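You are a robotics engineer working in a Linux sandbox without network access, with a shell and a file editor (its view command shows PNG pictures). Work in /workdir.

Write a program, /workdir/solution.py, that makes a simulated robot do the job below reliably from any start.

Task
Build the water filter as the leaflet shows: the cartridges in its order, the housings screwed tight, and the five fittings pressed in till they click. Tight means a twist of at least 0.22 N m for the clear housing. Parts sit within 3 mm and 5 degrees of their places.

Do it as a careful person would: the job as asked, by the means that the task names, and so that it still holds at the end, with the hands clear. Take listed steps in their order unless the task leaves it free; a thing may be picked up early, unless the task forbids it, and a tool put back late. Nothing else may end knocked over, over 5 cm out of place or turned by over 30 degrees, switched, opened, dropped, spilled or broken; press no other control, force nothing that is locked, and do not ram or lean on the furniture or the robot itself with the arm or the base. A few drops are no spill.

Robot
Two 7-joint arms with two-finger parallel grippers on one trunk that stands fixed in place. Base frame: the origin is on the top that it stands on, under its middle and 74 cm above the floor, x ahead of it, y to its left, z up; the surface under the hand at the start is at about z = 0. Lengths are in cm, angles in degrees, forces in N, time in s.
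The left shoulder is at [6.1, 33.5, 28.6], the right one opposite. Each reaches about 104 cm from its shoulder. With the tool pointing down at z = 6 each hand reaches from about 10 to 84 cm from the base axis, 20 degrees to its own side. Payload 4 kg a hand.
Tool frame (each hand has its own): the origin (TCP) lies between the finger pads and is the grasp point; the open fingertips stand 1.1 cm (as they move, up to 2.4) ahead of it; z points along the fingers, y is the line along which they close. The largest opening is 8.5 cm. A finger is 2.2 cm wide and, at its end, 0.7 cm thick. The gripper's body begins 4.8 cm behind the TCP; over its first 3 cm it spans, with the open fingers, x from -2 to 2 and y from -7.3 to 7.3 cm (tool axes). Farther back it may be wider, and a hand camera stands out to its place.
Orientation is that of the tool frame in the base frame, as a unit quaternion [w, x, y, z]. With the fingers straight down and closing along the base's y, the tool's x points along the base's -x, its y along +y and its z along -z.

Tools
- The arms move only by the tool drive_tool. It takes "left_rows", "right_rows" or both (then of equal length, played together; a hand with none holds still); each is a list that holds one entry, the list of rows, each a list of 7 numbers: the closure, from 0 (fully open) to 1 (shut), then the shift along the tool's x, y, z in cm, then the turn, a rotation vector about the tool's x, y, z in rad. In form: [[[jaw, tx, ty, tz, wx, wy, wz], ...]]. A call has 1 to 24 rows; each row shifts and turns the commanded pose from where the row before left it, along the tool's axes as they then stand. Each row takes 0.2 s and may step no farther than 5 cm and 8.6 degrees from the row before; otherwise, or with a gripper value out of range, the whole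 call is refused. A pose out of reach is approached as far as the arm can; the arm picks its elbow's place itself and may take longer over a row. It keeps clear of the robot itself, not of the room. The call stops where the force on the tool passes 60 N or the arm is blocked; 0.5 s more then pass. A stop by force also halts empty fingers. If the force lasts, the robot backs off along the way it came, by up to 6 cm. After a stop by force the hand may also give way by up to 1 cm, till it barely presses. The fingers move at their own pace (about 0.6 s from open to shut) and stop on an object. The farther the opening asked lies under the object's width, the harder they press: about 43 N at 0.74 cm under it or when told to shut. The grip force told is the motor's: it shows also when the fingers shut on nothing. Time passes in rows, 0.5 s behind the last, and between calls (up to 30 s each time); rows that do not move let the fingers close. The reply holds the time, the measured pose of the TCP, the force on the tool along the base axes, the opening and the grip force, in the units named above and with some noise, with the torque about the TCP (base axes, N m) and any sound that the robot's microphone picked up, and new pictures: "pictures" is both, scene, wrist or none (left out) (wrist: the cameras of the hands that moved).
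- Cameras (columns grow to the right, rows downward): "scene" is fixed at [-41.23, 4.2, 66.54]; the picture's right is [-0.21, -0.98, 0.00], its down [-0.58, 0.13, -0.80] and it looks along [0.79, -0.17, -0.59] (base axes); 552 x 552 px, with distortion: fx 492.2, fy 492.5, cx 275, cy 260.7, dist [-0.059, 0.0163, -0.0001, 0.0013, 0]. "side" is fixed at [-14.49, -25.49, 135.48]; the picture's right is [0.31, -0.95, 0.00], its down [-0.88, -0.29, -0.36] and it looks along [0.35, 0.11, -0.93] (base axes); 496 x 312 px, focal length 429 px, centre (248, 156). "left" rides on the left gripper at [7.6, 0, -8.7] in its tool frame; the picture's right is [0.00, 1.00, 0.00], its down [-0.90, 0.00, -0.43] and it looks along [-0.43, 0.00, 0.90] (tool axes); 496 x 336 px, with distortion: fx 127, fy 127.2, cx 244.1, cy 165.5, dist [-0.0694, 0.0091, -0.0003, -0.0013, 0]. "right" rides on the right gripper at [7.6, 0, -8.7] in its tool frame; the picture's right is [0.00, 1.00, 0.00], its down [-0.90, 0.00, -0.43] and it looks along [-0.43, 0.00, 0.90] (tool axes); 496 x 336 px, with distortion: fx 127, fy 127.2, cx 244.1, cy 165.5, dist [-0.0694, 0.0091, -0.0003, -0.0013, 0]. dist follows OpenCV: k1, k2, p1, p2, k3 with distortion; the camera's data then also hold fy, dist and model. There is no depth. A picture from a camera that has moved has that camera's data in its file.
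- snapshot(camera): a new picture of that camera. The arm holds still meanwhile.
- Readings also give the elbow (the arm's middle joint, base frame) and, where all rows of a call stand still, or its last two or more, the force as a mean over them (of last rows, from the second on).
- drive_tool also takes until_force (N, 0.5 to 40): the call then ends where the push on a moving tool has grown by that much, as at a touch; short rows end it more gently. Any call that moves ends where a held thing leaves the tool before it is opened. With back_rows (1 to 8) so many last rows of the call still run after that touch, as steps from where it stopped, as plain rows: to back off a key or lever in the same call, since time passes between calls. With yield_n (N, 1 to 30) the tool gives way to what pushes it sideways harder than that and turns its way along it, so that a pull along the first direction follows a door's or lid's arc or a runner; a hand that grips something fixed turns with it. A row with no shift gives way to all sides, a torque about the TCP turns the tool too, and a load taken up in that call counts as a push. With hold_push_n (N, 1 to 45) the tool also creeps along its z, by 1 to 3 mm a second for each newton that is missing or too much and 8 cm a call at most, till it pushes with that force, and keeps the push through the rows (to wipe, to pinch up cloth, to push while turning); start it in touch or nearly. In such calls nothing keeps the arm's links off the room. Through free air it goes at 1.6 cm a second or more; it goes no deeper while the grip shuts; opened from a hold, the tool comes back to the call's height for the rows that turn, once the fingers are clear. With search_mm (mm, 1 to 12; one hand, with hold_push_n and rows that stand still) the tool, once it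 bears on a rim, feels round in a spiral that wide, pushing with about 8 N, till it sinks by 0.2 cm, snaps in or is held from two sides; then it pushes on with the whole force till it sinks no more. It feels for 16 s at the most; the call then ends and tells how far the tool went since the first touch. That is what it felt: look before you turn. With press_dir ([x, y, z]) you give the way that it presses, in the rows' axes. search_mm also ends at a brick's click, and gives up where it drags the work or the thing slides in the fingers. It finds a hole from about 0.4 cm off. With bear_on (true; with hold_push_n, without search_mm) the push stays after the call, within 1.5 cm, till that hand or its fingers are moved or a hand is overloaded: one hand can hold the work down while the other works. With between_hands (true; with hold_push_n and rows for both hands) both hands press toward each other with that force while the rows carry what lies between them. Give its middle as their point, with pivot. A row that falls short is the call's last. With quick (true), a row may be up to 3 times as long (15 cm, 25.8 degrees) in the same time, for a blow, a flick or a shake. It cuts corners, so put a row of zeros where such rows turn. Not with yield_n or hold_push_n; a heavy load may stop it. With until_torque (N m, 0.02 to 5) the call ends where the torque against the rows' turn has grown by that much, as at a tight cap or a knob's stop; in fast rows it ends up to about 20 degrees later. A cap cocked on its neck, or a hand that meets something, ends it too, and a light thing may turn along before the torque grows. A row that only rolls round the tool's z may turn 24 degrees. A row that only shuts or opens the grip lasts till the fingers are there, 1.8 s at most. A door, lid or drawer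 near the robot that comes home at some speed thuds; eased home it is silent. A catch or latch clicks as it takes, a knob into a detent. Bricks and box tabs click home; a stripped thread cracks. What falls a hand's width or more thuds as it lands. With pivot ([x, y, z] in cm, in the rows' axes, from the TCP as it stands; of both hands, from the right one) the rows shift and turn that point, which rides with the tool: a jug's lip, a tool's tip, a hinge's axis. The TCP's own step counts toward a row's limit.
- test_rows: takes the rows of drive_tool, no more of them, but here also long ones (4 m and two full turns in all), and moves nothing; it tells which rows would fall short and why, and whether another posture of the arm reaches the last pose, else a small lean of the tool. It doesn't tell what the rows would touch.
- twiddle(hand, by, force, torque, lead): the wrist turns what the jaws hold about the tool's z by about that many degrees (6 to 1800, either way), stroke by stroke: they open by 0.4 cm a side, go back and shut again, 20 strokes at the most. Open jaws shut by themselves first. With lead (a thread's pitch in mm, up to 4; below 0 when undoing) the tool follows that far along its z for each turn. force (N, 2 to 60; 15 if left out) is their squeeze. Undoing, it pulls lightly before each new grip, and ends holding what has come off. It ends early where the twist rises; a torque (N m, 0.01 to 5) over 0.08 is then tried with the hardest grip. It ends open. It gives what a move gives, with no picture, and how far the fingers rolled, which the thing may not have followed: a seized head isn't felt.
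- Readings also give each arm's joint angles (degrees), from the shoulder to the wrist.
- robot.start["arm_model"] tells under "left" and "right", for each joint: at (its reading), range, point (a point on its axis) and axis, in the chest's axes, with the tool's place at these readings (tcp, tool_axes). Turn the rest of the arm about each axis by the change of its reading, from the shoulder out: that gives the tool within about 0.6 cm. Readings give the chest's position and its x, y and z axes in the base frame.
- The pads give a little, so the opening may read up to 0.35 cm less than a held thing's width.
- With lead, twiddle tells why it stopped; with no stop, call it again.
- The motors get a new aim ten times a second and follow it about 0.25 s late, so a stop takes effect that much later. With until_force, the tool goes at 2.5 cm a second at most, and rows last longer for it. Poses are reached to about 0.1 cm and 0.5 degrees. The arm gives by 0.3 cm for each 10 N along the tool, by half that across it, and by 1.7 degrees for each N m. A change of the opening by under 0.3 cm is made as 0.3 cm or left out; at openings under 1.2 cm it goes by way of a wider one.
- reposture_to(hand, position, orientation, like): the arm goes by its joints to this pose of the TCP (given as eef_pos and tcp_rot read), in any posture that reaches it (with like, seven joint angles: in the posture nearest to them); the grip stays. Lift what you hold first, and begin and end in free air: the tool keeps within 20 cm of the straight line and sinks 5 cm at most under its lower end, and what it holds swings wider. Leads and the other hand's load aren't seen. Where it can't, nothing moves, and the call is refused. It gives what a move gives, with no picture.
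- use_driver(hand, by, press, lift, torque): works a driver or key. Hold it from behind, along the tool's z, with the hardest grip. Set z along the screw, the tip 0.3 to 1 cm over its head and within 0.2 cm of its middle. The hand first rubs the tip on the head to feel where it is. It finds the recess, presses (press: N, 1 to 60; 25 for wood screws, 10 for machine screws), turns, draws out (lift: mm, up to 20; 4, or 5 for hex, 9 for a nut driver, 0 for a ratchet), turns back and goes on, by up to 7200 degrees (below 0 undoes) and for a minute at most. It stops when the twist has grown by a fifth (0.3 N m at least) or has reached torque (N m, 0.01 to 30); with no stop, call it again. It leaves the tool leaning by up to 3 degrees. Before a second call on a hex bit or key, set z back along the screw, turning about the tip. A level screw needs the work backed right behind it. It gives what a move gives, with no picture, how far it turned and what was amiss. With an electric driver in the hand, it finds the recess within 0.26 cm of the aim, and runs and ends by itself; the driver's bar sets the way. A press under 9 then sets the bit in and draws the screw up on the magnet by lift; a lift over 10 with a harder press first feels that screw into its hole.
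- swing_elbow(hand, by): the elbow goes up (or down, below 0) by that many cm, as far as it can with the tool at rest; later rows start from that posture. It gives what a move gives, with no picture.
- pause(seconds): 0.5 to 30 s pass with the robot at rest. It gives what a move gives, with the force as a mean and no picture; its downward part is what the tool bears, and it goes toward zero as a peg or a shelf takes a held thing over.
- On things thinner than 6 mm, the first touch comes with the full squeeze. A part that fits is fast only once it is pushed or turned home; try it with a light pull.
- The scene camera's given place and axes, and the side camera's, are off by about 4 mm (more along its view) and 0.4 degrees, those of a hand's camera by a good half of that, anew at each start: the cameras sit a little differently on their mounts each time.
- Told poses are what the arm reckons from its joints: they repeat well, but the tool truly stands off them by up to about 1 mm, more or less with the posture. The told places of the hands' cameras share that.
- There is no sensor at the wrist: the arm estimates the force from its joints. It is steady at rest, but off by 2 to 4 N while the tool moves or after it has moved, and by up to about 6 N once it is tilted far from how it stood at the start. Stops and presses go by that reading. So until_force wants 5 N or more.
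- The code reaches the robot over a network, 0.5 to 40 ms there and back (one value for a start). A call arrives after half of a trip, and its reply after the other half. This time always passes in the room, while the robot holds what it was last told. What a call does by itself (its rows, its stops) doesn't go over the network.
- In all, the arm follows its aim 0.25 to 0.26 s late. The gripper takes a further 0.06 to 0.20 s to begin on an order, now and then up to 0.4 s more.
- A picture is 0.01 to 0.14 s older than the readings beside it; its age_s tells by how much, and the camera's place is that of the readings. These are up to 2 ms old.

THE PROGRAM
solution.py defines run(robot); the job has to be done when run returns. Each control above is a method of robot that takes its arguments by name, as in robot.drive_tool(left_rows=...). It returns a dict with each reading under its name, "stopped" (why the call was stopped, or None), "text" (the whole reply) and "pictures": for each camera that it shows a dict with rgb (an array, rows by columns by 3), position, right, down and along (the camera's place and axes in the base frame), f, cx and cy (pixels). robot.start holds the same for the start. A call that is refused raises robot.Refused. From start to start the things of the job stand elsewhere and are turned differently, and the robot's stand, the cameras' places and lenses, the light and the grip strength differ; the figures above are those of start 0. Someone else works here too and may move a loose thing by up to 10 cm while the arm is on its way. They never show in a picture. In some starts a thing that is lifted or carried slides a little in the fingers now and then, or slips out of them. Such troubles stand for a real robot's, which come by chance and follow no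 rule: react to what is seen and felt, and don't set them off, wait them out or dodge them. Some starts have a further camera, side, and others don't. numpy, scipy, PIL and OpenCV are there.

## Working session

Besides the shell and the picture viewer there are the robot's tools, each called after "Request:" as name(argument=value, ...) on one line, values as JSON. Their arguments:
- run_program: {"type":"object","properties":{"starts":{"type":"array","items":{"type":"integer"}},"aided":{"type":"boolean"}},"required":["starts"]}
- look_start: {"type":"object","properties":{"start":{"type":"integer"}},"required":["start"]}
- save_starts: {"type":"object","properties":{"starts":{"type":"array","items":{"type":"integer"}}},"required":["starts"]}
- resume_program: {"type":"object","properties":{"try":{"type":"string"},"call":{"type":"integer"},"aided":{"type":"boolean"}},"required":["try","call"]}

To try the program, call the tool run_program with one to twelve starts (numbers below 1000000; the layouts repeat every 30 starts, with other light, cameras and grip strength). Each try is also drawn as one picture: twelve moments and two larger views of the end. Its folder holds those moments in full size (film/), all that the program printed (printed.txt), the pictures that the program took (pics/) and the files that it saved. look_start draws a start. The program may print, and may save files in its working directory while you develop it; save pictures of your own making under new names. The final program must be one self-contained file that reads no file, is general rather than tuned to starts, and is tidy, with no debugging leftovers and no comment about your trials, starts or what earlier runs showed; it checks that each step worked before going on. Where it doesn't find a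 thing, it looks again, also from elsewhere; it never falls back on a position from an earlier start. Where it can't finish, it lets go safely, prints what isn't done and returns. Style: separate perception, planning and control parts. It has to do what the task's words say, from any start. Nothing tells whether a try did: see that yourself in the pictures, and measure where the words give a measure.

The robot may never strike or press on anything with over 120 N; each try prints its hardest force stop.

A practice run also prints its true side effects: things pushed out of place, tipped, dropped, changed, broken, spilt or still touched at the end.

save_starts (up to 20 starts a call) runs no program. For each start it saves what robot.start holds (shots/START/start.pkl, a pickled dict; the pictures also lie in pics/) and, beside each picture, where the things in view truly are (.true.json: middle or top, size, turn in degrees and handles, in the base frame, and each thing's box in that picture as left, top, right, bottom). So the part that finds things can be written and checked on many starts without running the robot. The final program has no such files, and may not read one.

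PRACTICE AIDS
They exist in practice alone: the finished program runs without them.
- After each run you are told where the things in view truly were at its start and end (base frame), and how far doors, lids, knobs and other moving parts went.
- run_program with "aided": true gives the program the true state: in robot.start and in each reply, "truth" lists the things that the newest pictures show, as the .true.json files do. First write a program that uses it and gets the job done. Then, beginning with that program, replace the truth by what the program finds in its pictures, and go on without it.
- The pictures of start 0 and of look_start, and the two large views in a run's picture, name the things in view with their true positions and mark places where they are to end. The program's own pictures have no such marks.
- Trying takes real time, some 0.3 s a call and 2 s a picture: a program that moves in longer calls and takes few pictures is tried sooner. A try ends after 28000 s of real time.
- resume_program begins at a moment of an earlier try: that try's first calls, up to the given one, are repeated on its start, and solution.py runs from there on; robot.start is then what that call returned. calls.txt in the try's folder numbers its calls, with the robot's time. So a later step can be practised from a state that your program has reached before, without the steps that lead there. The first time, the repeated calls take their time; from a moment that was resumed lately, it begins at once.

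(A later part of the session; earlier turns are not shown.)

```bash
cd /workdir/dev; f='^in hand\|press push\|hop \|remedy\|mouth\|lined\|entered\|leaning'; ./lg 039_start61 325 372 s | grep -v "$f" | cut -c1-150; echo ....; ./lg 039_start61 755 800 s | grep -v "$f" | cut -c1-150; echo ....; ./lg 039_start61 900 965 s | grep -v "$f" | cut -c1-150; echo ==67; ./lg 039_start67 1010 1200 s | grep -v "$f" | cut -c1-150
```

```text
#330 r n5 {uf7.0} t468 p[27.03,-8.38,9.26] F[-1.0,-0.3,-0.5] w3.85 !r5 touch; the commanded pose now lies on the row's line,as far along as the tool g
down [0.05 -0.12 2.81] force [-1. -0.3 -0.5] tips 6.76
inspect white score 0.40 off [0.01 -0.11 0. ] lean 0.0
SEAT 7 the black cartridge of socket 2 call 336 t 477 cpu 53
locate black score 0.80 newest 0.72 lean 0 at [11.53 11.54 3.6 ] moved [0.01 -0.01 -0. ]
locate black score 0.79 newest 0.71 lean 0 at [11.54 11.55 3.6 ] moved [0.02 0.01 -0. ]
take black right cost 1.0 pitch 0 width 3.84 open 6.0 via None
#342 r n9 {uf8.0} t486 p[11.56,11.57,8.44] F[0.9,0.1,-0.1] w6.1 !r9 touch; the commanded pose now lies on the row's line,as far along as the tool got
PRINT the black cartridge of socket 2: the fingers met something
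locate black score 0.18 newest 0.18 lean 0 at [12.49 14.61 3.6 ] moved [0.95 3.06 0. ]
locate black score 0.08 newest 0.15 lean 0 at [11.05 14.2 3.6 ] moved [-0.5 2.65 0. ]
locate black score 0.06 newest 0.02 lean 0 at [11.01 14.5 3.6 ] moved [-0.53 2.95 0. ]
PRINT the black cartridge of socket 2: the part is no longer where it was
locate black score 0.70 newest 0.63 lean 0 at [10.26 17.11 3.6 ] moved [-0.14 -0.16 -0. ]
locate black score 0.70 newest 0.68 lean 0 at [10.29 17.16 3.6 ] moved [0.03 0.04 -0. ]
take black right cost 2.8 pitch 30 width 3.84 open 6.0 via None
grasp width 3.85 of 3.84 error [-0.04 -0.07 -0.07] force [0.2 -0.1 -1.5] grip 53.5
....
housing tight True foot 3.30
SEAT 15 the plug call 758 t 1369 cpu 95
locate plug score 0.66 newest 0.60 lean 180 at [31.44 -2.75 1.3 ] moved [-0.13 0.08 0. ]
locate plug score 0.61 newest 0.52 lean 180 at [31.44 -2.76 1.3 ] moved [0. -0.01 0. ]
take plug right cost 27.2 pitch 150 width 0.96 open 3.2 via [3.03 -17.22 1.22]
grasp width 0.96 of 0.96 error [-0.07 -0.03 -0.04] force [-2.5 1.6 -0.6] grip 53.8
PRINT the plug: there is no place to put it down
locate plug score 0.89 newest 0.82 lean 90 at [56.49 -33.97 0.92] moved [-0.66 -0.26 -0. ]
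locate plug score 0.84 newest 0.70 lean 90 at [56.5 -33.97 0.92] moved [0. -0. -0.]
take plug right cost 12.3 pitch 60 width 1.84 open 4.0 via None
grasp width 1.81 of 1.84 error [0.01 -0.03 -0.01] force [-0.5 1.5 -2.3] grip 54.3
....
SEAT 18 the tap call 900 t 1578 cpu 114
locate tap score 0.41 newest 0.52 lean 95 at [69.93 -21.53 0.91] moved [-0.15 -0.1 -0.07]
locate tap score 0.37 newest 0.46 lean 95 at [69.95 -21.49 0.93] moved [0.02 0.04 0.03]
take tap right cost 26.3 pitch 105 width 2.5 open 4.7 via [55.69 -47.55 1.53]
grasp width 0.00 of 2.50 error [0.33 0.1 -1.24] force [0.9 -0.8 12. ] grip 43.8
PRINT the tap: the grip missed
locate tap score 0.37 newest 0.49 lean 95 at [70.86 -21.52 0.98] moved [0.91 -0.02 0.05]
locate tap score 0.51 newest 0.46 lean 95 at [70.82 -21.52 1.04] moved [-0.04 0. 0.06]
take tap right cost 21.2 pitch 105 width 0.88 open 1.8 via [61.01 -35.07 1.53]
#919 r n5 {uf8.0} t1626 p[71.35,-23.98,3.71] F[-0.8,1.5,-0.6] w1.81 !r5 touch; the commanded pose now lies on the row's line,as far along as the tool 
PRINT the tap: the fingers met something
locate tap score 0.61 newest 0.45 lean 95 at [70.74 -21.33 0.87] moved [-0.07 0.19 -0.17]
#929 r n12 {uf7.0} t1645 p[68.95,-25.75,5.11] F[-2.2,0.5,0.4] w0.0 !r12 touch; the commanded pose now lies on the row's line,as far along as the tool 
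drag from [68.9 -25.52 2.6 ] to [71.75 -27.17 2.6 ] tips 2.45 force [-2.2 0.5 0.4]
locate tap score 0.32 newest 0.48 lean 95 at [71.07 -21.43 1.02] moved [-1.39 0.89 0.15]
locate tap score 0.39 newest 0.51 lean 95 at [70.78 -21.48 0.98] moved [-0.29 -0.05 -0.04]
locate tap score 0.40 newest 0.60 lean 95 at [70.99 -21.25 0.97] moved [0.21 0.23 -0. ]
take tap right cost 28.1 pitch 135 width 0.88 open 1.8 via [54.13 -34.7 1.53]
#943 r n5 {uf8.0} t1675 p[71.52,-23.61,3.71] F[0.8,1.4,-0.1] w1.81 !r5 touch; the commanded pose now lies on the row's line,as far along as the tool g
PRINT the tap: the fingers met something
locate tap score 0.33 newest 0.44 lean 95 at [71.16 -21.47 0.89] moved [0.17 -0.22 -0.08]
locate tap score 0.53 newest 0.44 lean 95 at [70.95 -21.51 1.05] moved [-0.2 -0.04 0.15]
locate tap score 0.55 newest 0.50 lean 95 at [70.88 -21.43 1.03] moved [-0.08 0.08 -0.01]
take tap right cost 28.1 pitch 150 width 0.96 open 1.9 via [55.69 -47.55 1.53]
grasp width 1.00 of 0.96 error [-0.04 -0.07 0.06] force [0.7 1.9 -2.2] grip 53.6
==67
locate gauge score 0.23 newest 0.16 lean 56 at [1.87 -1.3 1.44] moved [0.72 -1.9 -0.98]
locate gauge score 0.11 newest 0.00 lean 90 at [1.06 -3.32 1.79] moved [-0.81 -2.02 0.34]
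locate gauge score 0.11 newest 0.00 lean 90 at [1.06 -3.32 1.79] moved [-0.81 -2.02 0.34]
PRINT the gauge: the part is no longer where it was
locate gauge score 0.08 newest 0.08 lean 90 at [21.33 4.86 1.79] moved [-0.41 -3.08 -2.45]
locate gauge score 0.07 newest 0.12 lean 56 at [20.59 7.53 1.43] moved [-1.15 -0.42 -2.81]
locate gauge score 0.07 newest 0.05 lean 56 at [20.59 7.74 1.45] moved [-1.16 -0.21 -2.79]
PRINT the gauge: the part is no longer where it was
locate gauge score 0.36 newest 0.32 lean 56 at [39.36 20.77 1.43] moved [0.3 0.07 -0. ]
locate gauge score 0.39 newest 0.47 lean 57 at [39.26 20.78 1.21] moved [-0.1 0. -0.22]
take gauge left cost 4.7 pitch 60 width 3.6 open 5.8 via None
grasp width 3.55 of 3.60 error [-0.05 0.03 -0. ] force [-2. -0.6 3. ] grip 42.1
#1065 l n9 {uf7.0} t1684 p[30.25,39.37,7.47] F[-2.5,0.2,1.4] w3.55 !r7 touch; the commanded pose now lies on the row's line,as far along as the tool g
#1066 l n6 {uf7.0} t1686 p[30.23,39.35,7.47] F[-2.8,0.8,0.7] w3.55 !r4 touch; the commanded pose now lies on the row's line,as far along as the tool g
#1067 l n3 {'hold_push_n': 10,'search_mm': 4,'press_dir': [0.8578636062988501,-0.0001641055198491892,0.5138774231831067]} t1690 p[30.18,39.08,6.38] F[
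down [0.02 -0.3 3.13] force [-2.8 -0.1 2.5] tips 4.26
inspect gauge score 0.72 off [0.01 -0.07 -0. ] lean 0.0
face gauge off by -10.6
grasp width 3.55 of 3.60 error [-0.06 0.05 -0.11] force [0.8 -4.8 4.2] grip 42.8
inspect gauge score 0.61 off [0. -0.02 0. ] lean 0.0
face gauge off by 0.2
#1090 l n8 {uf7.0} t1724 p[29.69,37.67,9.31] F[-3.2,-2.7,4.8] w0.0 !r8 touch; the commanded pose now lies on the row's line,as far along as the tool g
#1092 l n1 t1725 p[29.68,37.65,9.17] F[-1.8,-2.4,25.9] w0.0 heard: snap
inspect gauge score 0.83 off [0. -0.07 -0. ] lean 0.0
SEAT 17 the connector call 1099 t 1731 cpu 93
locate connector score 0.81 newest 0.72 lean 90 at [49.31 40.99 1.08] moved [-0.08 -0.08 0. ]
locate connector score 0.70 newest 0.56 lean 90 at [49.28 40.99 1.08] moved [-0.03 -0.01 0. ]
take connector left cost 10.7 pitch 60 width 2.16 open 3.1 via None
grasp width 2.16 of 2.16 error [-0.03 0.11 -0.09] force [-0.9 -0.2 3.2] grip 42.6
#1118 l n8 {uf7.0} t1756 p[24.44,38.96,7.25] F[-2.8,-2.5,2.9] w2.16 !r4 touch; the commanded pose now lies on the row's line,as far along as the tool 
#1119 l n8 {uf7.0} t1758 p[24.46,38.97,7.25] F[-2.4,-2.1,3.2] w2.16 !r3 touch; the commanded pose now lies on the row's line,as far along as the tool 
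#1121 l n8 {uf7.0} t1776 p[24.38,38.86,7.21] F[-3.3,-1.8,3.0] w2.16 !r4 touch; the commanded pose now lies on the row's line,as far along as the tool 
#1122 l n8 {uf7.0} t1777 p[24.45,38.8,7.21] F[-3.2,-0.9,3.5] w2.16 !r3 touch; the commanded pose now lies on the row's line,as far along as the tool g
#1123 l n3 {'hold_push_n': 10,'search_mm': 4,'press_dir': [-0.9492773839629537,0.003333843309364537,0.3144222221555586]} t1786 p[24.45,38.29,6.0] F[-2
down [0.01 -0.68 3.39] force [-2.2 -1.4 4.5] tips 4.22
bore covered 0.70
inspect connector score 0.11 off [0.01 -0.05 0. ] lean 0.0
bore covered 0.65
inspect connector score 0.08 off [0.04 -0.01 -0. ] lean 0.0
bore covered 0.52
inspect connector score 0.01 off [0.06 -0. -0. ] lean 0.0
confirm 0.01 against 0.34 apart 2.03 at [0.93 -0.4 -1.8 ] lean 22
PRINT the connector: the connector isn't on its seat
locate connector score 0.15 newest 0.13 lean 22 at [24.67 37.75 3.4 ] moved [-0.01 -0. -0. ]
locate connector score 0.21 newest 0.23 lean 21 at [24.65 37.84 3.39] moved [-0.03 0.08 -0.01]
locate connector score 0.20 newest 0.15 lean 22 at [24.65 37.82 3.38] moved [-0.04 0.07 -0.02]
PRINT the connector: the part is no longer where it was
locate connector score 0.00 newest 0.00 lean 180 at [25.18 28.43 5.17] moved [0.22 0.18 0. ]
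locate connector score 0.01 newest 0.01 lean 180 at [25.29 28.33 5.17] moved [0.33 0.08 -0. ]
locate connector score 0.01 newest 0.00 lean 180 at [25.29 28.33 5.17] moved [0.33 0.08 -0. ]
PRINT the connector: the part is no longer where it was
locate connector score 0.54 newest 0.49 lean 90 at [22.28 33.84 3.88] moved [0.13 0.07 -0. ]
locate connector score 0.47 newest 0.37 lean 90 at [22.21 33.8 3.88] moved [-0.07 -0.04 -0. ]
take connector left cost 15.9 pitch 135 width 2.16 open 4.4 via [35.65 60.25 1.38]
grasp width 2.16 of 2.16 error [-0.01 -0.01 0.01] force [-3.1 0.7 0.8] grip 43.2
```

```bash
cd /workdir/dev; f='^in hand\|press push\|remedy\|leaning'; ./lg 039_start60 475 600 s | grep -v "$f" | cut -c1-130 | awk '!/^hop/ || ++n%6==0'; echo ==68; ./lg 039_start68 915 945 s | grep -v "$f" | cut -c1-150; echo ==65; ./lg 039_start65 1150 1185 s | grep -v "$f" | cut -c1-150; echo ==70; ./lg 039_start70 605 650 s | grep -v "$f" | cut -c1-150
```

```text
hop 16 aim [0.18 -0.17] landed [0.25 -0.12 11.57] force 8.7
hop 22 aim [0.05 0.24] landed [0.09 0.26 11.55] force 9.3
#489 r n5 {uf7.0} t702 p[32.6,-14.22,14.35] F[1.1,1.5,-1.0] w3.13 !r4 touch; the commanded pose now lies on the row's line,as far 
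#490 r n6 {uf7.0} t704 p[32.56,-14.25,14.35] F[0.7,2.0,-1.2] w3.13 !r4 touch; the commanded pose now lies on the row's line,as far
entered True [-0.11 -0.32 11.55] force [0.7 2. -1.2]
hop 3 aim [-0.3 -0.17] landed [-0.27 -0.1 11.54] force 4.8
hop 9 aim [-0.27 -0.28] landed [-0.2 -0.21 11.55] force 7.1
hop 15 aim [0.2 -0.28] landed [0.23 -0.21 11.54] force 6.6
hop 21 aim [-0.13 0.02] landed [-0.05 0.06 11.53] force 8.0
#517 r n6 {uf7.0} t753 p[32.93,-13.66,14.35] F[0.7,1.3,0.4] w3.13 !r4 touch; the commanded pose now lies on the row's line,as far 
#518 r n6 {uf7.0} t754 p[32.9,-13.65,14.35] F[1.1,0.1,-0.5] w3.13 !r4 touch; the commanded pose now lies on the row's line,as far 
entered True [0.23 0.28 11.55] force [1.1 0.1 -0.5]
PRINT the collar of socket 2: it doesn't find the way onto its seat
locate collar score 0.90 newest 0.82 lean 0 at [49.58 -52.08 0.6 ] moved [-0.02 0.05 -0. ]
locate collar score 0.91 newest 0.85 lean 0 at [49.59 -52.09 0.6 ] moved [0.01 -0.01 -0. ]
take collar right cost 3.3 pitch 0 width 3.04 open 5.2 via None
grasp width 3.13 of 3.04 error [0.09 0.08 -0.02] force [2.1 2.2 -1.6] grip 54.3
mouth support 0.66 off axis [0.04 0.04] singles [0.01 0.02]0.79 [-0.05 -0.03]0.73 [-0.05 -0.09]0.43
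lined up [0.01 -0.09 11.98] lean 0.2
#546 r n8 {uf7.0} t788 p[32.83,-14.05,14.35] F[2.3,1.5,1.3] w3.13 !r5 touch; the commanded pose now lies on the row's line,as far 
#547 r n6 {uf7.0} t789 p[32.84,-14.01,14.35] F[1.8,1.6,0.9] w3.13 !r4 touch; the commanded pose now lies on the row's line,as far 
entered True [0.07 0.07 11.59] force [1.8 1.6 0.9]
entered False [0. -0. 10.73] force [1.5 0.9 0.7]
down [0.03 0.02 10. ] force [0.4 0.6 4.8] tips 10.38
collar 0.55 bare 0.57
inspect collar score 0.55 off [0.02 -0.04 -0. ] lean 0.0
SEAT 11 the collar of socket 3 call 557 t 800 cpu 62
locate collar score 0.85 newest 0.77 lean 0 at [35.98 -50.6 0.6 ] moved [-0.01 -0.07 -0. ]
locate collar score 0.85 newest 0.78 lean 0 at [35.99 -50.61 0.6 ] moved [0.01 -0.01 -0. ]
take collar right cost 3.2 pitch 0 width 3.04 open 5.2 via None
grasp width 0.00 of 3.04 error [-0.02 -0.05 0.05] force [1.4 1. -0.8] grip 43.7
PRINT the collar of socket 3: the grip missed
locate collar score 0.00 newest 0.00 lean 0 at [36. -50.6 0.6] moved [0.01 0. 0. ]
locate collar score 0.00 newest 0.00 lean 0 at [36. -50.6 0.6] moved [0.01 0. -0. ]
locate collar score 0.00 newest 0.00 lean 0 at [36.02 -50.43 0.6 ] moved [0.04 0.18 -0. ]
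PRINT the collar of socket 3: the part is no longer where it was
locate collar score 0.74 newest 0.67 lean 0 at [41.22 -53.08 0.6 ] moved [0.01 0.08 -0. ]
locate collar score 0.78 newest 0.77 lean 0 at [41.25 -53.07 0.6 ] moved [0.02 0.01 -0. ]
take collar right cost 3.2 pitch 0 width 3.04 open 5.2 via None
grasp width 3.13 of 3.04 error [-0.01 0.01 -0.06] force [1.7 1.9 -0.5] grip 54.5
mouth support 0.56 off axis [-0. 0.02] singles [0.12 -0.05]0.63 [-0.05 0.03]0.67 [0. 0.]0.00
lined up [-0.04 0.01 12. ] lean 0.2
#596 r n9 {uf7.0} t845 p[39.08,-20.23,14.38] F[1.3,1.4,-0.9] w3.13 !r7 touch; the commanded pose now lies on the row's line,as far
#597 r n6 {uf7.0} t847 p[39.07,-20.22,14.38] F[1.2,1.3,-1.0] w3.13 !r4 touch; the commanded pose now lies on the row's line,as far
entered True [0.04 0.03 11.57] force [1.2 1.3 -1. ]
hop 1 aim [-0.08 -0.02] landed [-0.11 -0. 11.28] force -1.4
==68
inspect tap score 0.23 off [-0. -0. -0.] lean 0.3
SEAT 19 the knob call 916 t 1502 cpu 82
locate knob score 0.51 newest 0.47 lean 0 at [37.43 -30.78 1.5 ] moved [0.02 -0.04 -0. ]
locate knob score 0.42 newest 0.35 lean 0 at [37.5 -30.79 1.5 ] moved [0.07 -0.01 0. ]
take knob left cost 16.9 pitch 0 width 3.1 open 4.0 via None
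PRINT the knob: the fingers met something
locate knob score 0.67 newest 0.62 lean 0 at [37.33 -30.72 1.5 ] moved [-0.16 0.07 -0. ]
locate knob score 0.52 newest 0.39 lean 0 at [37.34 -30.82 1.5 ] moved [0.01 -0.09 0. ]
take knob right cost 17.6 pitch 30 width 3.1 open 5.3 via [34.34 3.77 0.74]
grasp width 3.00 of 3.10 error [0.06 0.02 -0.05] force [2.2 -2.6 0.9] grip 46.4
==65
bore covered 1.00
inspect knob score 0.32 off [-0.22 -0.06 -0. ] lean 0.0
face knob off by -12.1
grasp width 2.99 of 3.10 error [-0.06 0.14 -0.04] force [-2.1 -1.5 4.5] grip 47.8
bore covered 1.00
inspect knob score 0.24 off [-0.04 -0.08 0. ] lean 0.0
face knob off by 2.1
#1167 l n5 {uf8.0} t1910 p[24.47,-23.7,7.42] F[-0.1,-0.2,2.5] w5.33 !r5 touch (hand on the other arm); the commanded pose now lies on the row's line,a
PRINT the knob: the fingers met something
bore covered 1.00
inspect knob score 0.24 off [-0.07 -0.02 -0. ] lean 0.0
face knob off by 4.0
grasp width 2.99 of 3.10 error [-0.02 -0.13 -0.13] force [0.1 -0.5 1.9] grip 48.1
==70
housing tight True foot 3.31
SEAT 14 the housing of socket 3 call 608 t 1023 cpu 87
locate housing score 0.20 newest 0.18 lean 90 at [9.31 -45.65 2.8 ] moved [0.03 -0.07 0. ]
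locate housing score 0.24 newest 0.28 lean 90 at [9.33 -45.64 2.8 ] moved [0.04 -0.06 -0. ]
PRINT the housing of socket 3: no grip is free
locate housing score 0.23 newest 0.20 lean 90 at [9.34 -45.58 2.8 ] moved [0.01 0.06 0. ]
#626 r n12 {uf7.0} t1063 p[10.86,-46.09,8.02] F[0.7,-0.4,0.4] w0.0 !r8 touch; the commanded pose now lies on the row's line,as far along as the tool g
drag from [9.5 -46.11 5.57] to [12.36 -47.76 5.57] tips 5.72 force [0.7 -0.4 0.4]
locate housing score 0.26 newest 0.25 lean 90 at [10.48 -46.9 2.8 ] moved [-0.57 -0.32 -0. ]
locate housing score 0.39 newest 0.35 lean 90 at [10.5 -46.99 2.8 ] moved [0.02 -0.09 0. ]
locate housing score 0.32 newest 0.23 lean 90 at [10.57 -46.83 2.8 ] moved [0.06 0.16 0. ]
take housing right cost 23.4 pitch 105 width 5.66 open 7.9 via [17.92 -7. 2.8 ]
grasp width 5.68 of 5.66 error [0.07 0.02 -0.02] force [2. -1.1 1. ] grip 54.2
```

```bash
cd /workdir/dev; grep -l "other arm\|on the robot\|own " ../runs/03[569]*/log.txt; grep -h "(hand on\|(arm on\|(.* on the" ../runs/03[569]*/log.txt | sed 's/.*asked//' | cut -c1-60 | sort | uniq -c; ./lg 039_start65 1158 1170 qp | cut -c1-200;  cat src/h_pilot.py | sed -n 1,168p
```

```text
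../runs/035_start30/log.txt
../runs/035_start31/log.txt
../runs/035_start32/log.txt
../runs/035_start33/log.txt
../runs/035_start34/log.txt
../runs/035_start35/log.txt
../runs/035_start36/log.txt
../runs/035_start37/log.txt
../runs/035_start38/log.txt
../runs/035_start39/log.txt
../runs/035_start40/log.txt
../runs/035_start41/log.txt
../runs/036_start42/log.txt
../runs/036_start48/log.txt
../runs/036_start50/log.txt
../runs/036_start51/log.txt
../runs/036_start52/log.txt
../runs/036_start53/log.txt
../runs/036_start54/log.txt
../runs/036_start55/log.txt
../runs/036_start56/log.txt
../runs/036_start57/log.txt
../runs/036_start58/log.txt
../runs/036_start59/log.txt
../runs/039_start60/log.txt
../runs/039_start61/log.txt
../runs/039_start62/log.txt
../runs/039_start64/log.txt
../runs/039_start65/log.txt
../runs/039_start66/log.txt
../runs/039_start67/log.txt
../runs/039_start68/log.txt
../runs/039_start69/log.txt
../runs/039_start70/log.txt
../runs/039_start71/log.txt
      1   #760 twidd r n0 {'by': 1200, 'force': 25, 'torque': 0.15, 
      1  (hand 
     22 ; the
    463 ; the 
    689 ; the c
#1158 r n1 t1898 p[24.55,-24.92,6.69] F[3.6,1.9,1.5] w4.11 q[-35,56,13,140,-57,59,22]
#1159 r n4 t1900 p[24.53,-29.76,9.55] F[1.7,0.9,1.1] w4.11 q[-38,50,18,135,-45,67,14]
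#1160 l n1 t1900 p[20.09,-21.04,11.29] F[0.4,-1.0,0.9] w4.73 q[78,44,4,78,-3,58,-43]
path cost 0.8 rows 1 miss 0.11 qerr 0.5 swivel -2 cpu 137
#1161 view 218 left
#1162 l n5 t1902 p[18.38,-17.59,7.17] F[0.2,-0.4,1.4] w4.73 q[105,41,28,106,0,24,-86]
path cost 3.2 rows 5 miss 0.07 qerr 0.2 swivel -17 cpu 137
#1163 view 219 left
bore covered 1.00
inspect knob score 0.24 off [-0.04 -0.08 0. ] lean 0.0
face knob off by 2.1
#1164 l n8 t1905 p[24.42,-23.72,12.49] F[0.7,-0.9,0.2] w5.33 q[82,48,20,68,-16,66,-77]
path cost 3.9 rows 8 miss 0.09 qerr 0.8 swivel -14 cpu 137
#1165 l n1 t1906 p[24.54,-23.62,12.24] F[0.4,-0.3,0.1] w5.33 q[81,48,19,69,-16,65,-77]
#1166 l n9 {uf8.0} t1908 p[24.45,-23.69,8.22] F[0.5,-0.8,-0.4] w5.33 q[81,52,19,70,-17,61,-77]
#1167 l n5 {uf8.0} t1910 p[24.47,-23.7,7.42] F[-0.1,-0.2,2.5] w5.33 q[81,52,19,72,-17,59,-76] !r5 touch (hand on the other arm); the commanded pose now lies on the row's line,as far along as
#1168 l n2 t1911 p[24.42,-23.7,12.41] F[1.5,0.5,0.3] w5.33 q[81,49,19,67,-15,67,-77]
PRINT the knob: the fingers met something
#1169 l n11 t1914 p[19.52,-21.77,10.71] F[-0.9,-0.9,-0.6] w5.33 q[80,36,11,103,-33,24,-44]
path cost 2.3 rows 11 miss 0.08 qerr 8.3 swivel -5 cpu 138
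#1170 view 220 left
def other(hand):
    return HANDS[1 - HANDS.index(hand)]


class Pilot:
    """Moves the hands through free room and takes pictures."""

    def __init__(self, rig, world):
        self.rig, self.world = rig, world
        self.held = {hand: None for hand in HANDS}
        self.in_hand = {hand: np.eye(4) for hand in HANDS}
        self.bumps = []

    def solids(self, hand=None):
        """What a hand has to keep clear of, the other arm's column included but not its links."""
        columns = [Balls(self.rig.arms[h].column, 0.5) for h in HANDS if h != hand]
        unknown = [] if self.world.surveyed or hand is None else [Block(np.eye(4), (-200, -200, 0), (200, 200, 11.5))]
        return self.world.solids(without=self.held.values()) + columns + unknown

    def surroundings(self, hand):
        body = self.rig.body(other(hand))
        links = len(Arm.LINKS)
        return self.solids(hand) + [Balls(body[1:links], 1.5), Balls(body[links:], 1.5)]

    def moving_body(self, hand, opening=None):
        """The hand and its load, in the tool's frame, with what the fingers sweep on their way to an opening."""
        narrow, wide = sorted((self.rig.opening(hand), opening or self.rig.opening(hand)))
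        passed = np.linspace(narrow, wide, int((wide - narrow + 1.2) / 2), endpoint=False)
        body = np.concatenate([*map(finger_balls, passed), hand_balls(wide)])
        if self.held[hand] is None:
            return body
        return np.concatenate([body, moved(self.in_hand[hand], BULKS[self.held[hand].kind].body())])

    def plan(self, hand, goals, costs, tails=None, opening=None):
        rig = self.rig
        return find_path(rig.arms[hand], self.surroundings(hand), rig.joints(hand), rig.tool(hand),
                         self.moving_body(hand, opening), goals, costs, tails)

    def follow(self, hand, path, opening=None):
        """Plays a path, in shorter stretches near the walls. Leaves off where the elbow goes another way."""
        arm, poses = self.rig.arms[hand], path.poses
        while len(poses) > 1:
            joints = [self.rig.joints(hand)]
            for target in poses[1:]:
                joints.append(arm.follow(joints[-1], target)[0])
            joints = np.array(joints)
            if poses is not path.poses and (arm.spare(joints).min() < DEG or
                                            link_gap(arm, self.surroundings(hand), joints).min() < 0):
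                return
            room = gaps(self.world.walls(), arm.link_balls(joints), 40.0, bench=False).min(1)
            rows = max(3, np.argmin(np.r_[room > 1.5 * np.arange(len(room)) - 3, False]) - 1)
            reply = self.rig.drive(hand, poses[:rows + 1], opening)
            self.dbg = getattr(self, "dbg", []) + [(hand, poses[:rows + 1], joints[:rows + 1], self.rig.joints(hand), self.rig.joints(other(hand)))]  #DBG
            if reply["stopped"]:
                self.bumps.append(self.rig.tool(hand)[:3, 3])
                raise Trouble(f"the {hand} arm was stopped on its way: {reply['stopped']}")
            poses = poses[rows:]

    def go(self, hand, goals, costs, tails=None, opening=None):
        """Takes the hand to the best of the goals and tells which that is."""
        rig, arm = self.rig, self.rig.arms[hand]

        def onward(q, tool):
            return find_path(arm, self.solids(hand), q, tool, self.moving_body(hand, opening), goals, costs, tails)

        wanted = arm.link_balls(arm.solve(goals[:3], np.zeros(len(goals[:3]))))[:, 2:]
        self.make_room(other(hand), np.concatenate([*wanted, *moved(goals[:3], PALM)]), 5.0)
        if abs(arm.swivel(rig.joints(hand))) > 25 * DEG:
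            self.raise_elbow(hand)
        remedies = [self.clear_way, self.raise_elbow, self.clear_way, self.detour, self.clear_way, self.reposture,
                    self.detour, self.clear_way, self.reposture, self.clear_way]
        untried, fussy = iter(remedies), True
        for _ in range(len(remedies) + 3):
            path = self.plan(hand, goals, costs, tails, opening)
            if path is not None and fussy and turned_over(path.joints[-1]) > 0.5:
                fussy = False
                self.reposture(hand, goals[path.goal], onward)
            elif path is not None:
                self.follow(hand, path, opening)
                if rig.miss(hand, goals[path.goal]) < 0.8:
                    return path.goal
            elif not any(remedy(hand, goals[0], onward) for remedy in untried):
                break
        arm.dead_ends.append(arm.wrist(goals))
        raise NoWay(f"the {hand} hand finds no way")

    def clear_way(self, hand, goal, onward):
        """Moves the other arm away from the path that this one would take if it were alone."""
        path = onward(self.rig.joints(hand), self.rig.tool(hand))
        if path is None:
            return False
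        swept = self.rig.arms[hand].body(path.joints[::2], FULL_OPENING)
        return self.make_room(other(hand), np.concatenate(swept[:, np.r_[2:len(Arm.LINKS), -18:0]]), 6.0)

    def make_room(self, hand, wanted, enough):
        """Moves an idle arm away from the balls that the other one is going to fill. Tells whether it did."""
        arm, reach = self.rig.arms[hand], 18.0
        claim = [Balls(wanted)]
        now = gaps(claim, self.rig.body(hand)[2:], reach, bench=False).min()
        if now > enough:
            return False
        tools = resting_poses(arm)
        bodies = arm.body(arm.solve(tools, np.zeros(len(tools))), FULL_OPENING)[:, 2:]
        room = gaps(claim, bodies, reach, bench=False).min(1)
        costs = 0.8 * (reach - room) + 6 * np.maximum(enough + 2 - room, 0)
        return self.go_best(hand, tools, np.where(room > now + 1, costs, np.inf))

    def go_best(self, hand, tools, costs):
        """Goes to a good one of these poses, if there is a plain path. Tells whether it did."""
        order, costs = pick_goals(self.rig.arms[hand], self.surroundings(hand), self.rig.tool(hand),
                                  self.moving_body(hand), tools, costs, len(tools))
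        for first in range(0, len(order), 20):
            path = self.plan(hand, tools[order[first:first + 20]], costs[first:first + 20])
            if path is not None:
                self.follow(hand, path)
                return True
        return False

    def way_points(self, hand, goal):
        """Free poses from which a goal might be reached, high ones near it first."""
        arm = self.rig.arms[hand]
        height, inward, yaw = grid((17, 26), (0, 9, 18), np.arange(4) * np.pi / 2)
        homeward = unit((arm.shoulder - goal[:3, 3]) * [1, 1, 0])
        near = goal[:3, 3] * [1, 1, 0] + np.outer(height, EZ) + np.outer(inward, homeward)
        tools = np.concatenate([pose(near, tool_rotation(yaw + yaw_and_tilt(goal)[0])), resting_poses(arm)])
        order, _ = pick_goals(arm, self.solids(hand), goal, self.moving_body(hand), tools, np.zeros(len(tools)), 60)
        return tools[order]

    def detour(self, hand, goal, onward):
        """Goes to a pose from which there is a path to the goal, or else just backs away."""
        rig, arm = self.rig, self.rig.arms[hand]
        for tool in self.way_points(hand, goal)[::4]:
            path = find_path(arm, self.solids(hand), rig.joints(hand), rig.tool(hand), self.moving_body(hand),
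                             tool[None], np.zeros(1))
            if path is not None and onward(path.joints[-1], tool) is not None:
                self.clear_way(hand, tool, lambda *_: path)
                if self.go_best(hand, tool[None], np.zeros(1)):
                    return True
        tools = resting_poses(arm)
        return self.go_best(hand, tools, np.where(norm((tools - rig.tool(hand))[:, :3, 3]) > 10, 0, np.inf))

    def raise_elbow(self, hand, *_):
        arm, q = self.rig.arms[hand], self.rig.joints(hand)
        swept = arm.solve(np.tile(self.rig.tool(hand), (8, 1, 1)), np.linspace(arm.swivel(q), 0, 8))
        room = link_gap(arm, self.surroundings(hand), swept)
        rise = np.diff(arm.link_balls(swept[[0, -1]])[:, 5, 2])[0]
        worthwhile = rise > 1.0 and room.min() > min(1.0, room[0] - 0.1)
        if worthwhile:
            self.rig.call("swing_elbow", hand=hand, by=float(rise))
        return worthwhile

    def reposture(self, hand, goal, onward):
        """Unwinds the arm's joints in free air, into a posture from which there is a plain path to the goal."""
        rig, arm = self.rig, self.rig.arms[hand]
        tools = np.repeat(self.way_points(hand, goal), 3, 0)
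        fresh = arm.solve(tools, np.resize([0, -25 * DEG, 25 * DEG], len(tools)))
        costs = np.abs(fresh - rig.joints(hand)).max(1) + strain(arm, fresh) + 0.02 * np.arange(len(tools))
        solids, body, tries = self.surroundings(hand), self.moving_body(hand), 0
        for i in np.argsort(costs):
            swept = np.linspace(rig.joints(hand), fresh[i], 40)
            room = np.minimum(link_gap(arm, solids, swept), gaps(solids, moved(arm.forward(swept), body)).min(1))
            if (room > np.minimum(2.5, room[0] - 0.1 + 0.3 * np.arange(len(room)))).all() and tries < 15:
                tries += 1
                path = onward(arm.follow(fresh[i], tools[i])[0], tools[i])
                if path is not None and turned_over(path.joints[-1]) < 0.5:
                    return rig.turn_joints(hand, fresh[i])
        return False
```

```bash
cd /workdir/dev; grep -n "tails" src/e_motion.py; sed -n '/^def find_path/,/^def /p' src/e_motion.py | head -70; grep -n "^PALM" -A6 src/c_robot.py
```

```text
181:def find_path(arm, solids, q, start, body, goals, costs, tails=None):
193:        if tails is not None:
194:            chains = np.concatenate([chains, tails[index]], 1)
def find_path(arm, solids, q, start, body, goals, costs, tails=None):
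    """The cheapest free path to one of the goals, from which the arm can go on through that goal's tail."""
    own = solids + [Balls(arm.column, 0.5)]
    for bulges, lifts in (((0,), (0, 6, 13, 21)), ((-9, 0, 10), (0, 10, 20, 30))):
        index, laps, bulge, lift = grid(np.arange(len(goals)), (-1, 0, 1), bulges, lifts)
        turn = wrap(yaw_and_tilt(goals)[0] - yaw_and_tilt(start)[0])[index] + 2 * np.pi * laps
        level = np.minimum(start[2, 3], goals[index, 2, 3])
        keep = (np.abs(turn) < 345 * DEG) & ((lift == 0) | (level + lift < 45))
        index, laps, bulge, lift, level = index[keep], laps[keep], bulge[keep], lift[keep], level[keep]
        chains = routes(arm, start, goals[index], laps, level + lift, bulge)
        moves = chains.shape[1]
        cost = costs[index] + 0.2 * rows_needed(chains).sum(1)
        if tails is not None:
            chains = np.concatenate([chains, tails[index]], 1)
        joints = np.zeros(chains.shape[:2] + (7,))
        joints[:, 0], alive = q, np.arange(len(chains))
        for k in range(1, chains.shape[1]):
            joints[alive, k], miss = arm.follow(joints[alive, k - 1], chains[alive, k], 2 if k < moves else 3)
            alive = alive[(arm.spare(joints[alive, k]) > min(3 * DEG, arm.spare(q) - 0.3 * DEG)) & (miss < 2.5)]
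        ends = joints[alive, moves - 1:]
        cost[alive] += (strain(arm, ends).max(1) + 1.5 * arm.swivel(ends[:, 0]) ** 2
                        + 0.4 * np.abs(np.diff(joints[alive, :, :6], axis=1)).max(2).sum(1)
                        + 1.5 * np.maximum(12 * DEG - joints[alive, 1:, 1], 0).mean(1))
        best = None
        for i in alive[np.argsort(cost[alive])][:150]:
            if best is not None and cost[i] > best.cost:
                break
            poses = resample(chains[i, :moves])
            extra = path_risk(arm, solids, own, body, poses, joints[i])
            if np.isfinite(extra) and (best is None or cost[i] + extra < best.cost):
                best = Path(cost[i] + extra, index[i], poses, joints[i, :moves])
        if best is not None:
            return replace(best, poses=paced(best.poses, body, own))
    return None


def path_risk(arm, solids, own, body, poses, joints):
35:PALM = np.concatenate([
36-    balls([0], [-1, 1], [-6.7], 1.95), balls([0], [-2.6, 0, 2.6], [-8.3], 2.1),
37-    balls([-1.9, 1.9], [-1.2, 1.2], [-10.7], 1.9), balls([0], [0], [-12.2, -14.5], 4.0),
38-    balls([-4.4], [-1.3, 1.3], [-9.5, -11.0], 1.5), balls([6.6], [-3.0, 0, 3.0], [-15.6], 2.4)])
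39-CAMERA_BODY = np.array([[8.4, 0, -10.1, 2.1], [5.5, 0, -11.8, 1.2]])
40-
41-
```

```bash
cd /workdir/dev; ls src; wc -l src/*; cat src/h_pilot.py
```

```text
a_common.py
b_models.py
c_robot.py
d_perception.py
e_motion.py
f_world.py
fg_grips.py
g_rig.py
h_pilot.py
i_scout.py
j_builder.py
k_run.py
   121 src/a_common.py
   258 src/b_models.py
   158 src/c_robot.py
   566 src/d_perception.py
   269 src/e_motion.py
   180 src/f_world.py
   339 src/fg_grips.py
   117 src/g_rig.py
   191 src/h_pilot.py
   234 src/i_scout.py
   573 src/j_builder.py
    32 src/k_run.py
  3038 total
def other(hand):
    return HANDS[1 - HANDS.index(hand)]


class Pilot:
    """Moves the hands through free room and takes pictures."""

    def __init__(self, rig, world):
        self.rig, self.world = rig, world
        self.held = {hand: None for hand in HANDS}
        self.in_hand = {hand: np.eye(4) for hand in HANDS}
        self.bumps = []

    def solids(self, hand=None):
        """What a hand has to keep clear of, the other arm's column included but not its links."""
        columns = [Balls(self.rig.arms[h].column, 0.5) for h in HANDS if h != hand]
        unknown = [] if self.world.surveyed or hand is None else [Block(np.eye(4), (-200, -200, 0), (200, 200, 11.5))]
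        return self.world.solids(without=self.held.values()) + columns + unknown

    def surroundings(self, hand):
        body = self.rig.body(other(hand))
        links = len(Arm.LINKS)
        return self.solids(hand) + [Balls(body[1:links], 1.5), Balls(body[links:], 1.5)]

    def moving_body(self, hand, opening=None):
        """The hand and its load, in the tool's frame, with what the fingers sweep on their way to an opening."""
        narrow, wide = sorted((self.rig.opening(hand), opening or self.rig.opening(hand)))
        passed = np.linspace(narrow, wide, int((wide - narrow + 1.2) / 2), endpoint=False)
        body = np.concatenate([*map(finger_balls, passed), hand_balls(wide)])
        if self.held[hand] is None:
            return body
        return np.concatenate([body, moved(self.in_hand[hand], BULKS[self.held[hand].kind].body())])

    def plan(self, hand, goals, costs, tails=None, opening=None):
        rig = self.rig
        return find_path(rig.arms[hand], self.surroundings(hand), rig.joints(hand), rig.tool(hand),
                         self.moving_body(hand, opening), goals, costs, tails)

    def follow(self, hand, path, opening=None):
        """Plays a path, in shorter stretches near the walls. Leaves off where the elbow goes another way."""
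        arm, poses = self.rig.arms[hand], path.poses
        while len(poses) > 1:
            joints = [self.rig.joints(hand)]
            for target in poses[1:]:
                joints.append(arm.follow(joints[-1], target)[0])
            joints = np.array(joints)
            if poses is not path.poses and (arm.spare(joints).min() < DEG or
                                            link_gap(arm, self.surroundings(hand), joints).min() < 0):
                return
            room = gaps(self.world.walls(), arm.link_balls(joints), 40.0, bench=False).min(1)
            rows = max(3, np.argmin(np.r_[room > 1.5 * np.arange(len(room)) - 3, False]) - 1)
            reply = self.rig.drive(hand, poses[:rows + 1], opening)
            self.dbg = getattr(self, "dbg", []) + [(hand, poses[:rows + 1], joints[:rows + 1], self.rig.joints(hand), self.rig.joints(other(hand)))]  #DBG
            if reply["stopped"]:
                self.bumps.append(self.rig.tool(hand)[:3, 3])
                raise Trouble(f"the {hand} arm was stopped on its way: {reply['stopped']}")
            poses = poses[rows:]

    def go(self, hand, goals, costs, tails=None, opening=None):
        """Takes the hand to the best of the goals and tells which that is."""
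        rig, arm = self.rig, self.rig.arms[hand]

        def onward(q, tool):
            return find_path(arm, self.solids(hand), q, tool, self.moving_body(hand, opening), goals, costs, tails)

        wanted = arm.link_balls(arm.solve(goals[:3], np.zeros(len(goals[:3]))))[:, 2:]
        self.make_room(other(hand), np.concatenate([*wanted, *moved(goals[:3], PALM)]), 5.0)
        if abs(arm.swivel(rig.joints(hand))) > 25 * DEG:
            self.raise_elbow(hand)
        remedies = [self.clear_way, self.raise_elbow, self.clear_way, self.detour, self.clear_way, self.reposture,
                    self.detour, self.clear_way, self.reposture, self.clear_way]
        untried, fussy = iter(remedies), True
        for _ in range(len(remedies) + 3):
            path = self.plan(hand, goals, costs, tails, opening)
            if path is not None and fussy and turned_over(path.joints[-1]) > 0.5:
                fussy = False
                self.reposture(hand, goals[path.goal], onward)
            elif path is not None:
                self.follow(hand, path, opening)
                if rig.miss(hand, goals[path.goal]) < 0.8:
                    return path.goal
            elif not any(remedy(hand, goals[0], onward) for remedy in untried):
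                break
        arm.dead_ends.append(arm.wrist(goals))
        raise NoWay(f"the {hand} hand finds no way")

    def clear_way(self, hand, goal, onward):
        """Moves the other arm away from the path that this one would take if it were alone."""
        path = onward(self.rig.joints(hand), self.rig.tool(hand))
        if path is None:
            return False
        swept = self.rig.arms[hand].body(path.joints[::2], FULL_OPENING)
        return self.make_room(other(hand), np.concatenate(swept[:, np.r_[2:len(Arm.LINKS), -18:0]]), 6.0)

    def make_room(self, hand, wanted, enough):
        """Moves an idle arm away from the balls that the other one is going to fill. Tells whether it did."""
        arm, reach = self.rig.arms[hand], 18.0
        claim = [Balls(wanted)]
        now = gaps(claim, self.rig.body(hand)[2:], reach, bench=False).min()
        if now > enough:
            return False
        tools = resting_poses(arm)
        bodies = arm.body(arm.solve(tools, np.zeros(len(tools))), FULL_OPENING)[:, 2:]
        room = gaps(claim, bodies, reach, bench=False).min(1)
        costs = 0.8 * (reach - room) + 6 * np.maximum(enough + 2 - room, 0)
        return self.go_best(hand, tools, np.where(room > now + 1, costs, np.inf))

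    def go_best(self, hand, tools, costs):
        """Goes to a good one of these poses, if there is a plain path. Tells whether it did."""
        order, costs = pick_goals(self.rig.arms[hand], self.surroundings(hand), self.rig.tool(hand),
                                  self.moving_body(hand), tools, costs, len(tools))
        for first in range(0, len(order), 20):
            path = self.plan(hand, tools[order[first:first + 20]], costs[first:first + 20])
            if path is not None:
                self.follow(hand, path)
                return True
        return False

    def way_points(self, hand, goal):
        """Free poses from which a goal might be reached, high ones near it first."""
        arm = self.rig.arms[hand]
        height, inward, yaw = grid((17, 26), (0, 9, 18), np.arange(4) * np.pi / 2)
        homeward = unit((arm.shoulder - goal[:3, 3]) * [1, 1, 0])
        near = goal[:3, 3] * [1, 1, 0] + np.outer(height, EZ) + np.outer(inward, homeward)
        tools = np.concatenate([pose(near, tool_rotation(yaw + yaw_and_tilt(goal)[0])), resting_poses(arm)])
        order, _ = pick_goals(arm, self.solids(hand), goal, self.moving_body(hand), tools, np.zeros(len(tools)), 60)
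        return tools[order]

    def detour(self, hand, goal, onward):
        """Goes to a pose from which there is a path to the goal, or else just backs away."""
        rig, arm = self.rig, self.rig.arms[hand]
        for tool in self.way_points(hand, goal)[::4]:
            path = find_path(arm, self.solids(hand), rig.joints(hand), rig.tool(hand), self.moving_body(hand),
                             tool[None], np.zeros(1))
            if path is not None and onward(path.joints[-1], tool) is not None:
                self.clear_way(hand, tool, lambda *_: path)
                if self.go_best(hand, tool[None], np.zeros(1)):
                    return True
        tools = resting_poses(arm)
        return self.go_best(hand, tools, np.where(norm((tools - rig.tool(hand))[:, :3, 3]) > 10, 0, np.inf))

    def raise_elbow(self, hand, *_):
        arm, q = self.rig.arms[hand], self.rig.joints(hand)
        swept = arm.solve(np.tile(self.rig.tool(hand), (8, 1, 1)), np.linspace(arm.swivel(q), 0, 8))
        room = link_gap(arm, self.surroundings(hand), swept)
        rise = np.diff(arm.link_balls(swept[[0, -1]])[:, 5, 2])[0]
        worthwhile = rise > 1.0 and room.min() > min(1.0, room[0] - 0.1)
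        if worthwhile:
            self.rig.call("swing_elbow", hand=hand, by=float(rise))
        return worthwhile

    def reposture(self, hand, goal, onward):
        """Unwinds the arm's joints in free air, into a posture from which there is a plain path to the goal."""
        rig, arm = self.rig, self.rig.arms[hand]
        tools = np.repeat(self.way_points(hand, goal), 3, 0)
        fresh = arm.solve(tools, np.resize([0, -25 * DEG, 25 * DEG], len(tools)))
        costs = np.abs(fresh - rig.joints(hand)).max(1) + strain(arm, fresh) + 0.02 * np.arange(len(tools))
        solids, body, tries = self.surroundings(hand), self.moving_body(hand), 0
        for i in np.argsort(costs):
            swept = np.linspace(rig.joints(hand), fresh[i], 40)
            room = np.minimum(link_gap(arm, solids, swept), gaps(solids, moved(arm.forward(swept), body)).min(1))
            if (room > np.minimum(2.5, room[0] - 0.1 + 0.3 * np.arange(len(room)))).all() and tries < 15:
                tries += 1
                path = onward(arm.follow(fresh[i], tools[i])[0], tools[i])
                if path is not None and turned_over(path.joints[-1]) < 0.5:
                    return rig.turn_joints(hand, fresh[i])
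        return False

    def look(self, target, distance, hands=HANDS, earlier=(), yaw=None, opening=None):
        """Brings a hand's camera to a point and takes a picture."""
        tools, costs = looking_poses(self.solids(), target, distance, earlier, yaw)
        offers = []
        for hand in hands:
            order, each = pick_goals(self.rig.arms[hand], self.solids(hand), self.rig.tool(hand),
                                     self.moving_body(hand, opening), tools, costs)
            if len(order):
                trip = 0.03 * norm(self.rig.tool(hand)[:3, 3] - target)
                offers.append((each.min() + trip, hand, tools[order], each))
        if not offers:
            raise NoWay("no camera can be brought there")
        _, hand, goals, each = min(offers, key=lambda offer: offer[0])
        self.go(hand, goals, each, opening=opening)
        return self.view(hand)

    def view(self, hand):
        thing = self.held[hand]
        load = None if thing is None else moved(self.held_pose(hand), BULKS[thing.kind].balls())
        return self.rig.view(hand, load=load)

    def held_pose(self, hand):
        return self.rig.tool(hand) @ self.in_hand[hand]
```

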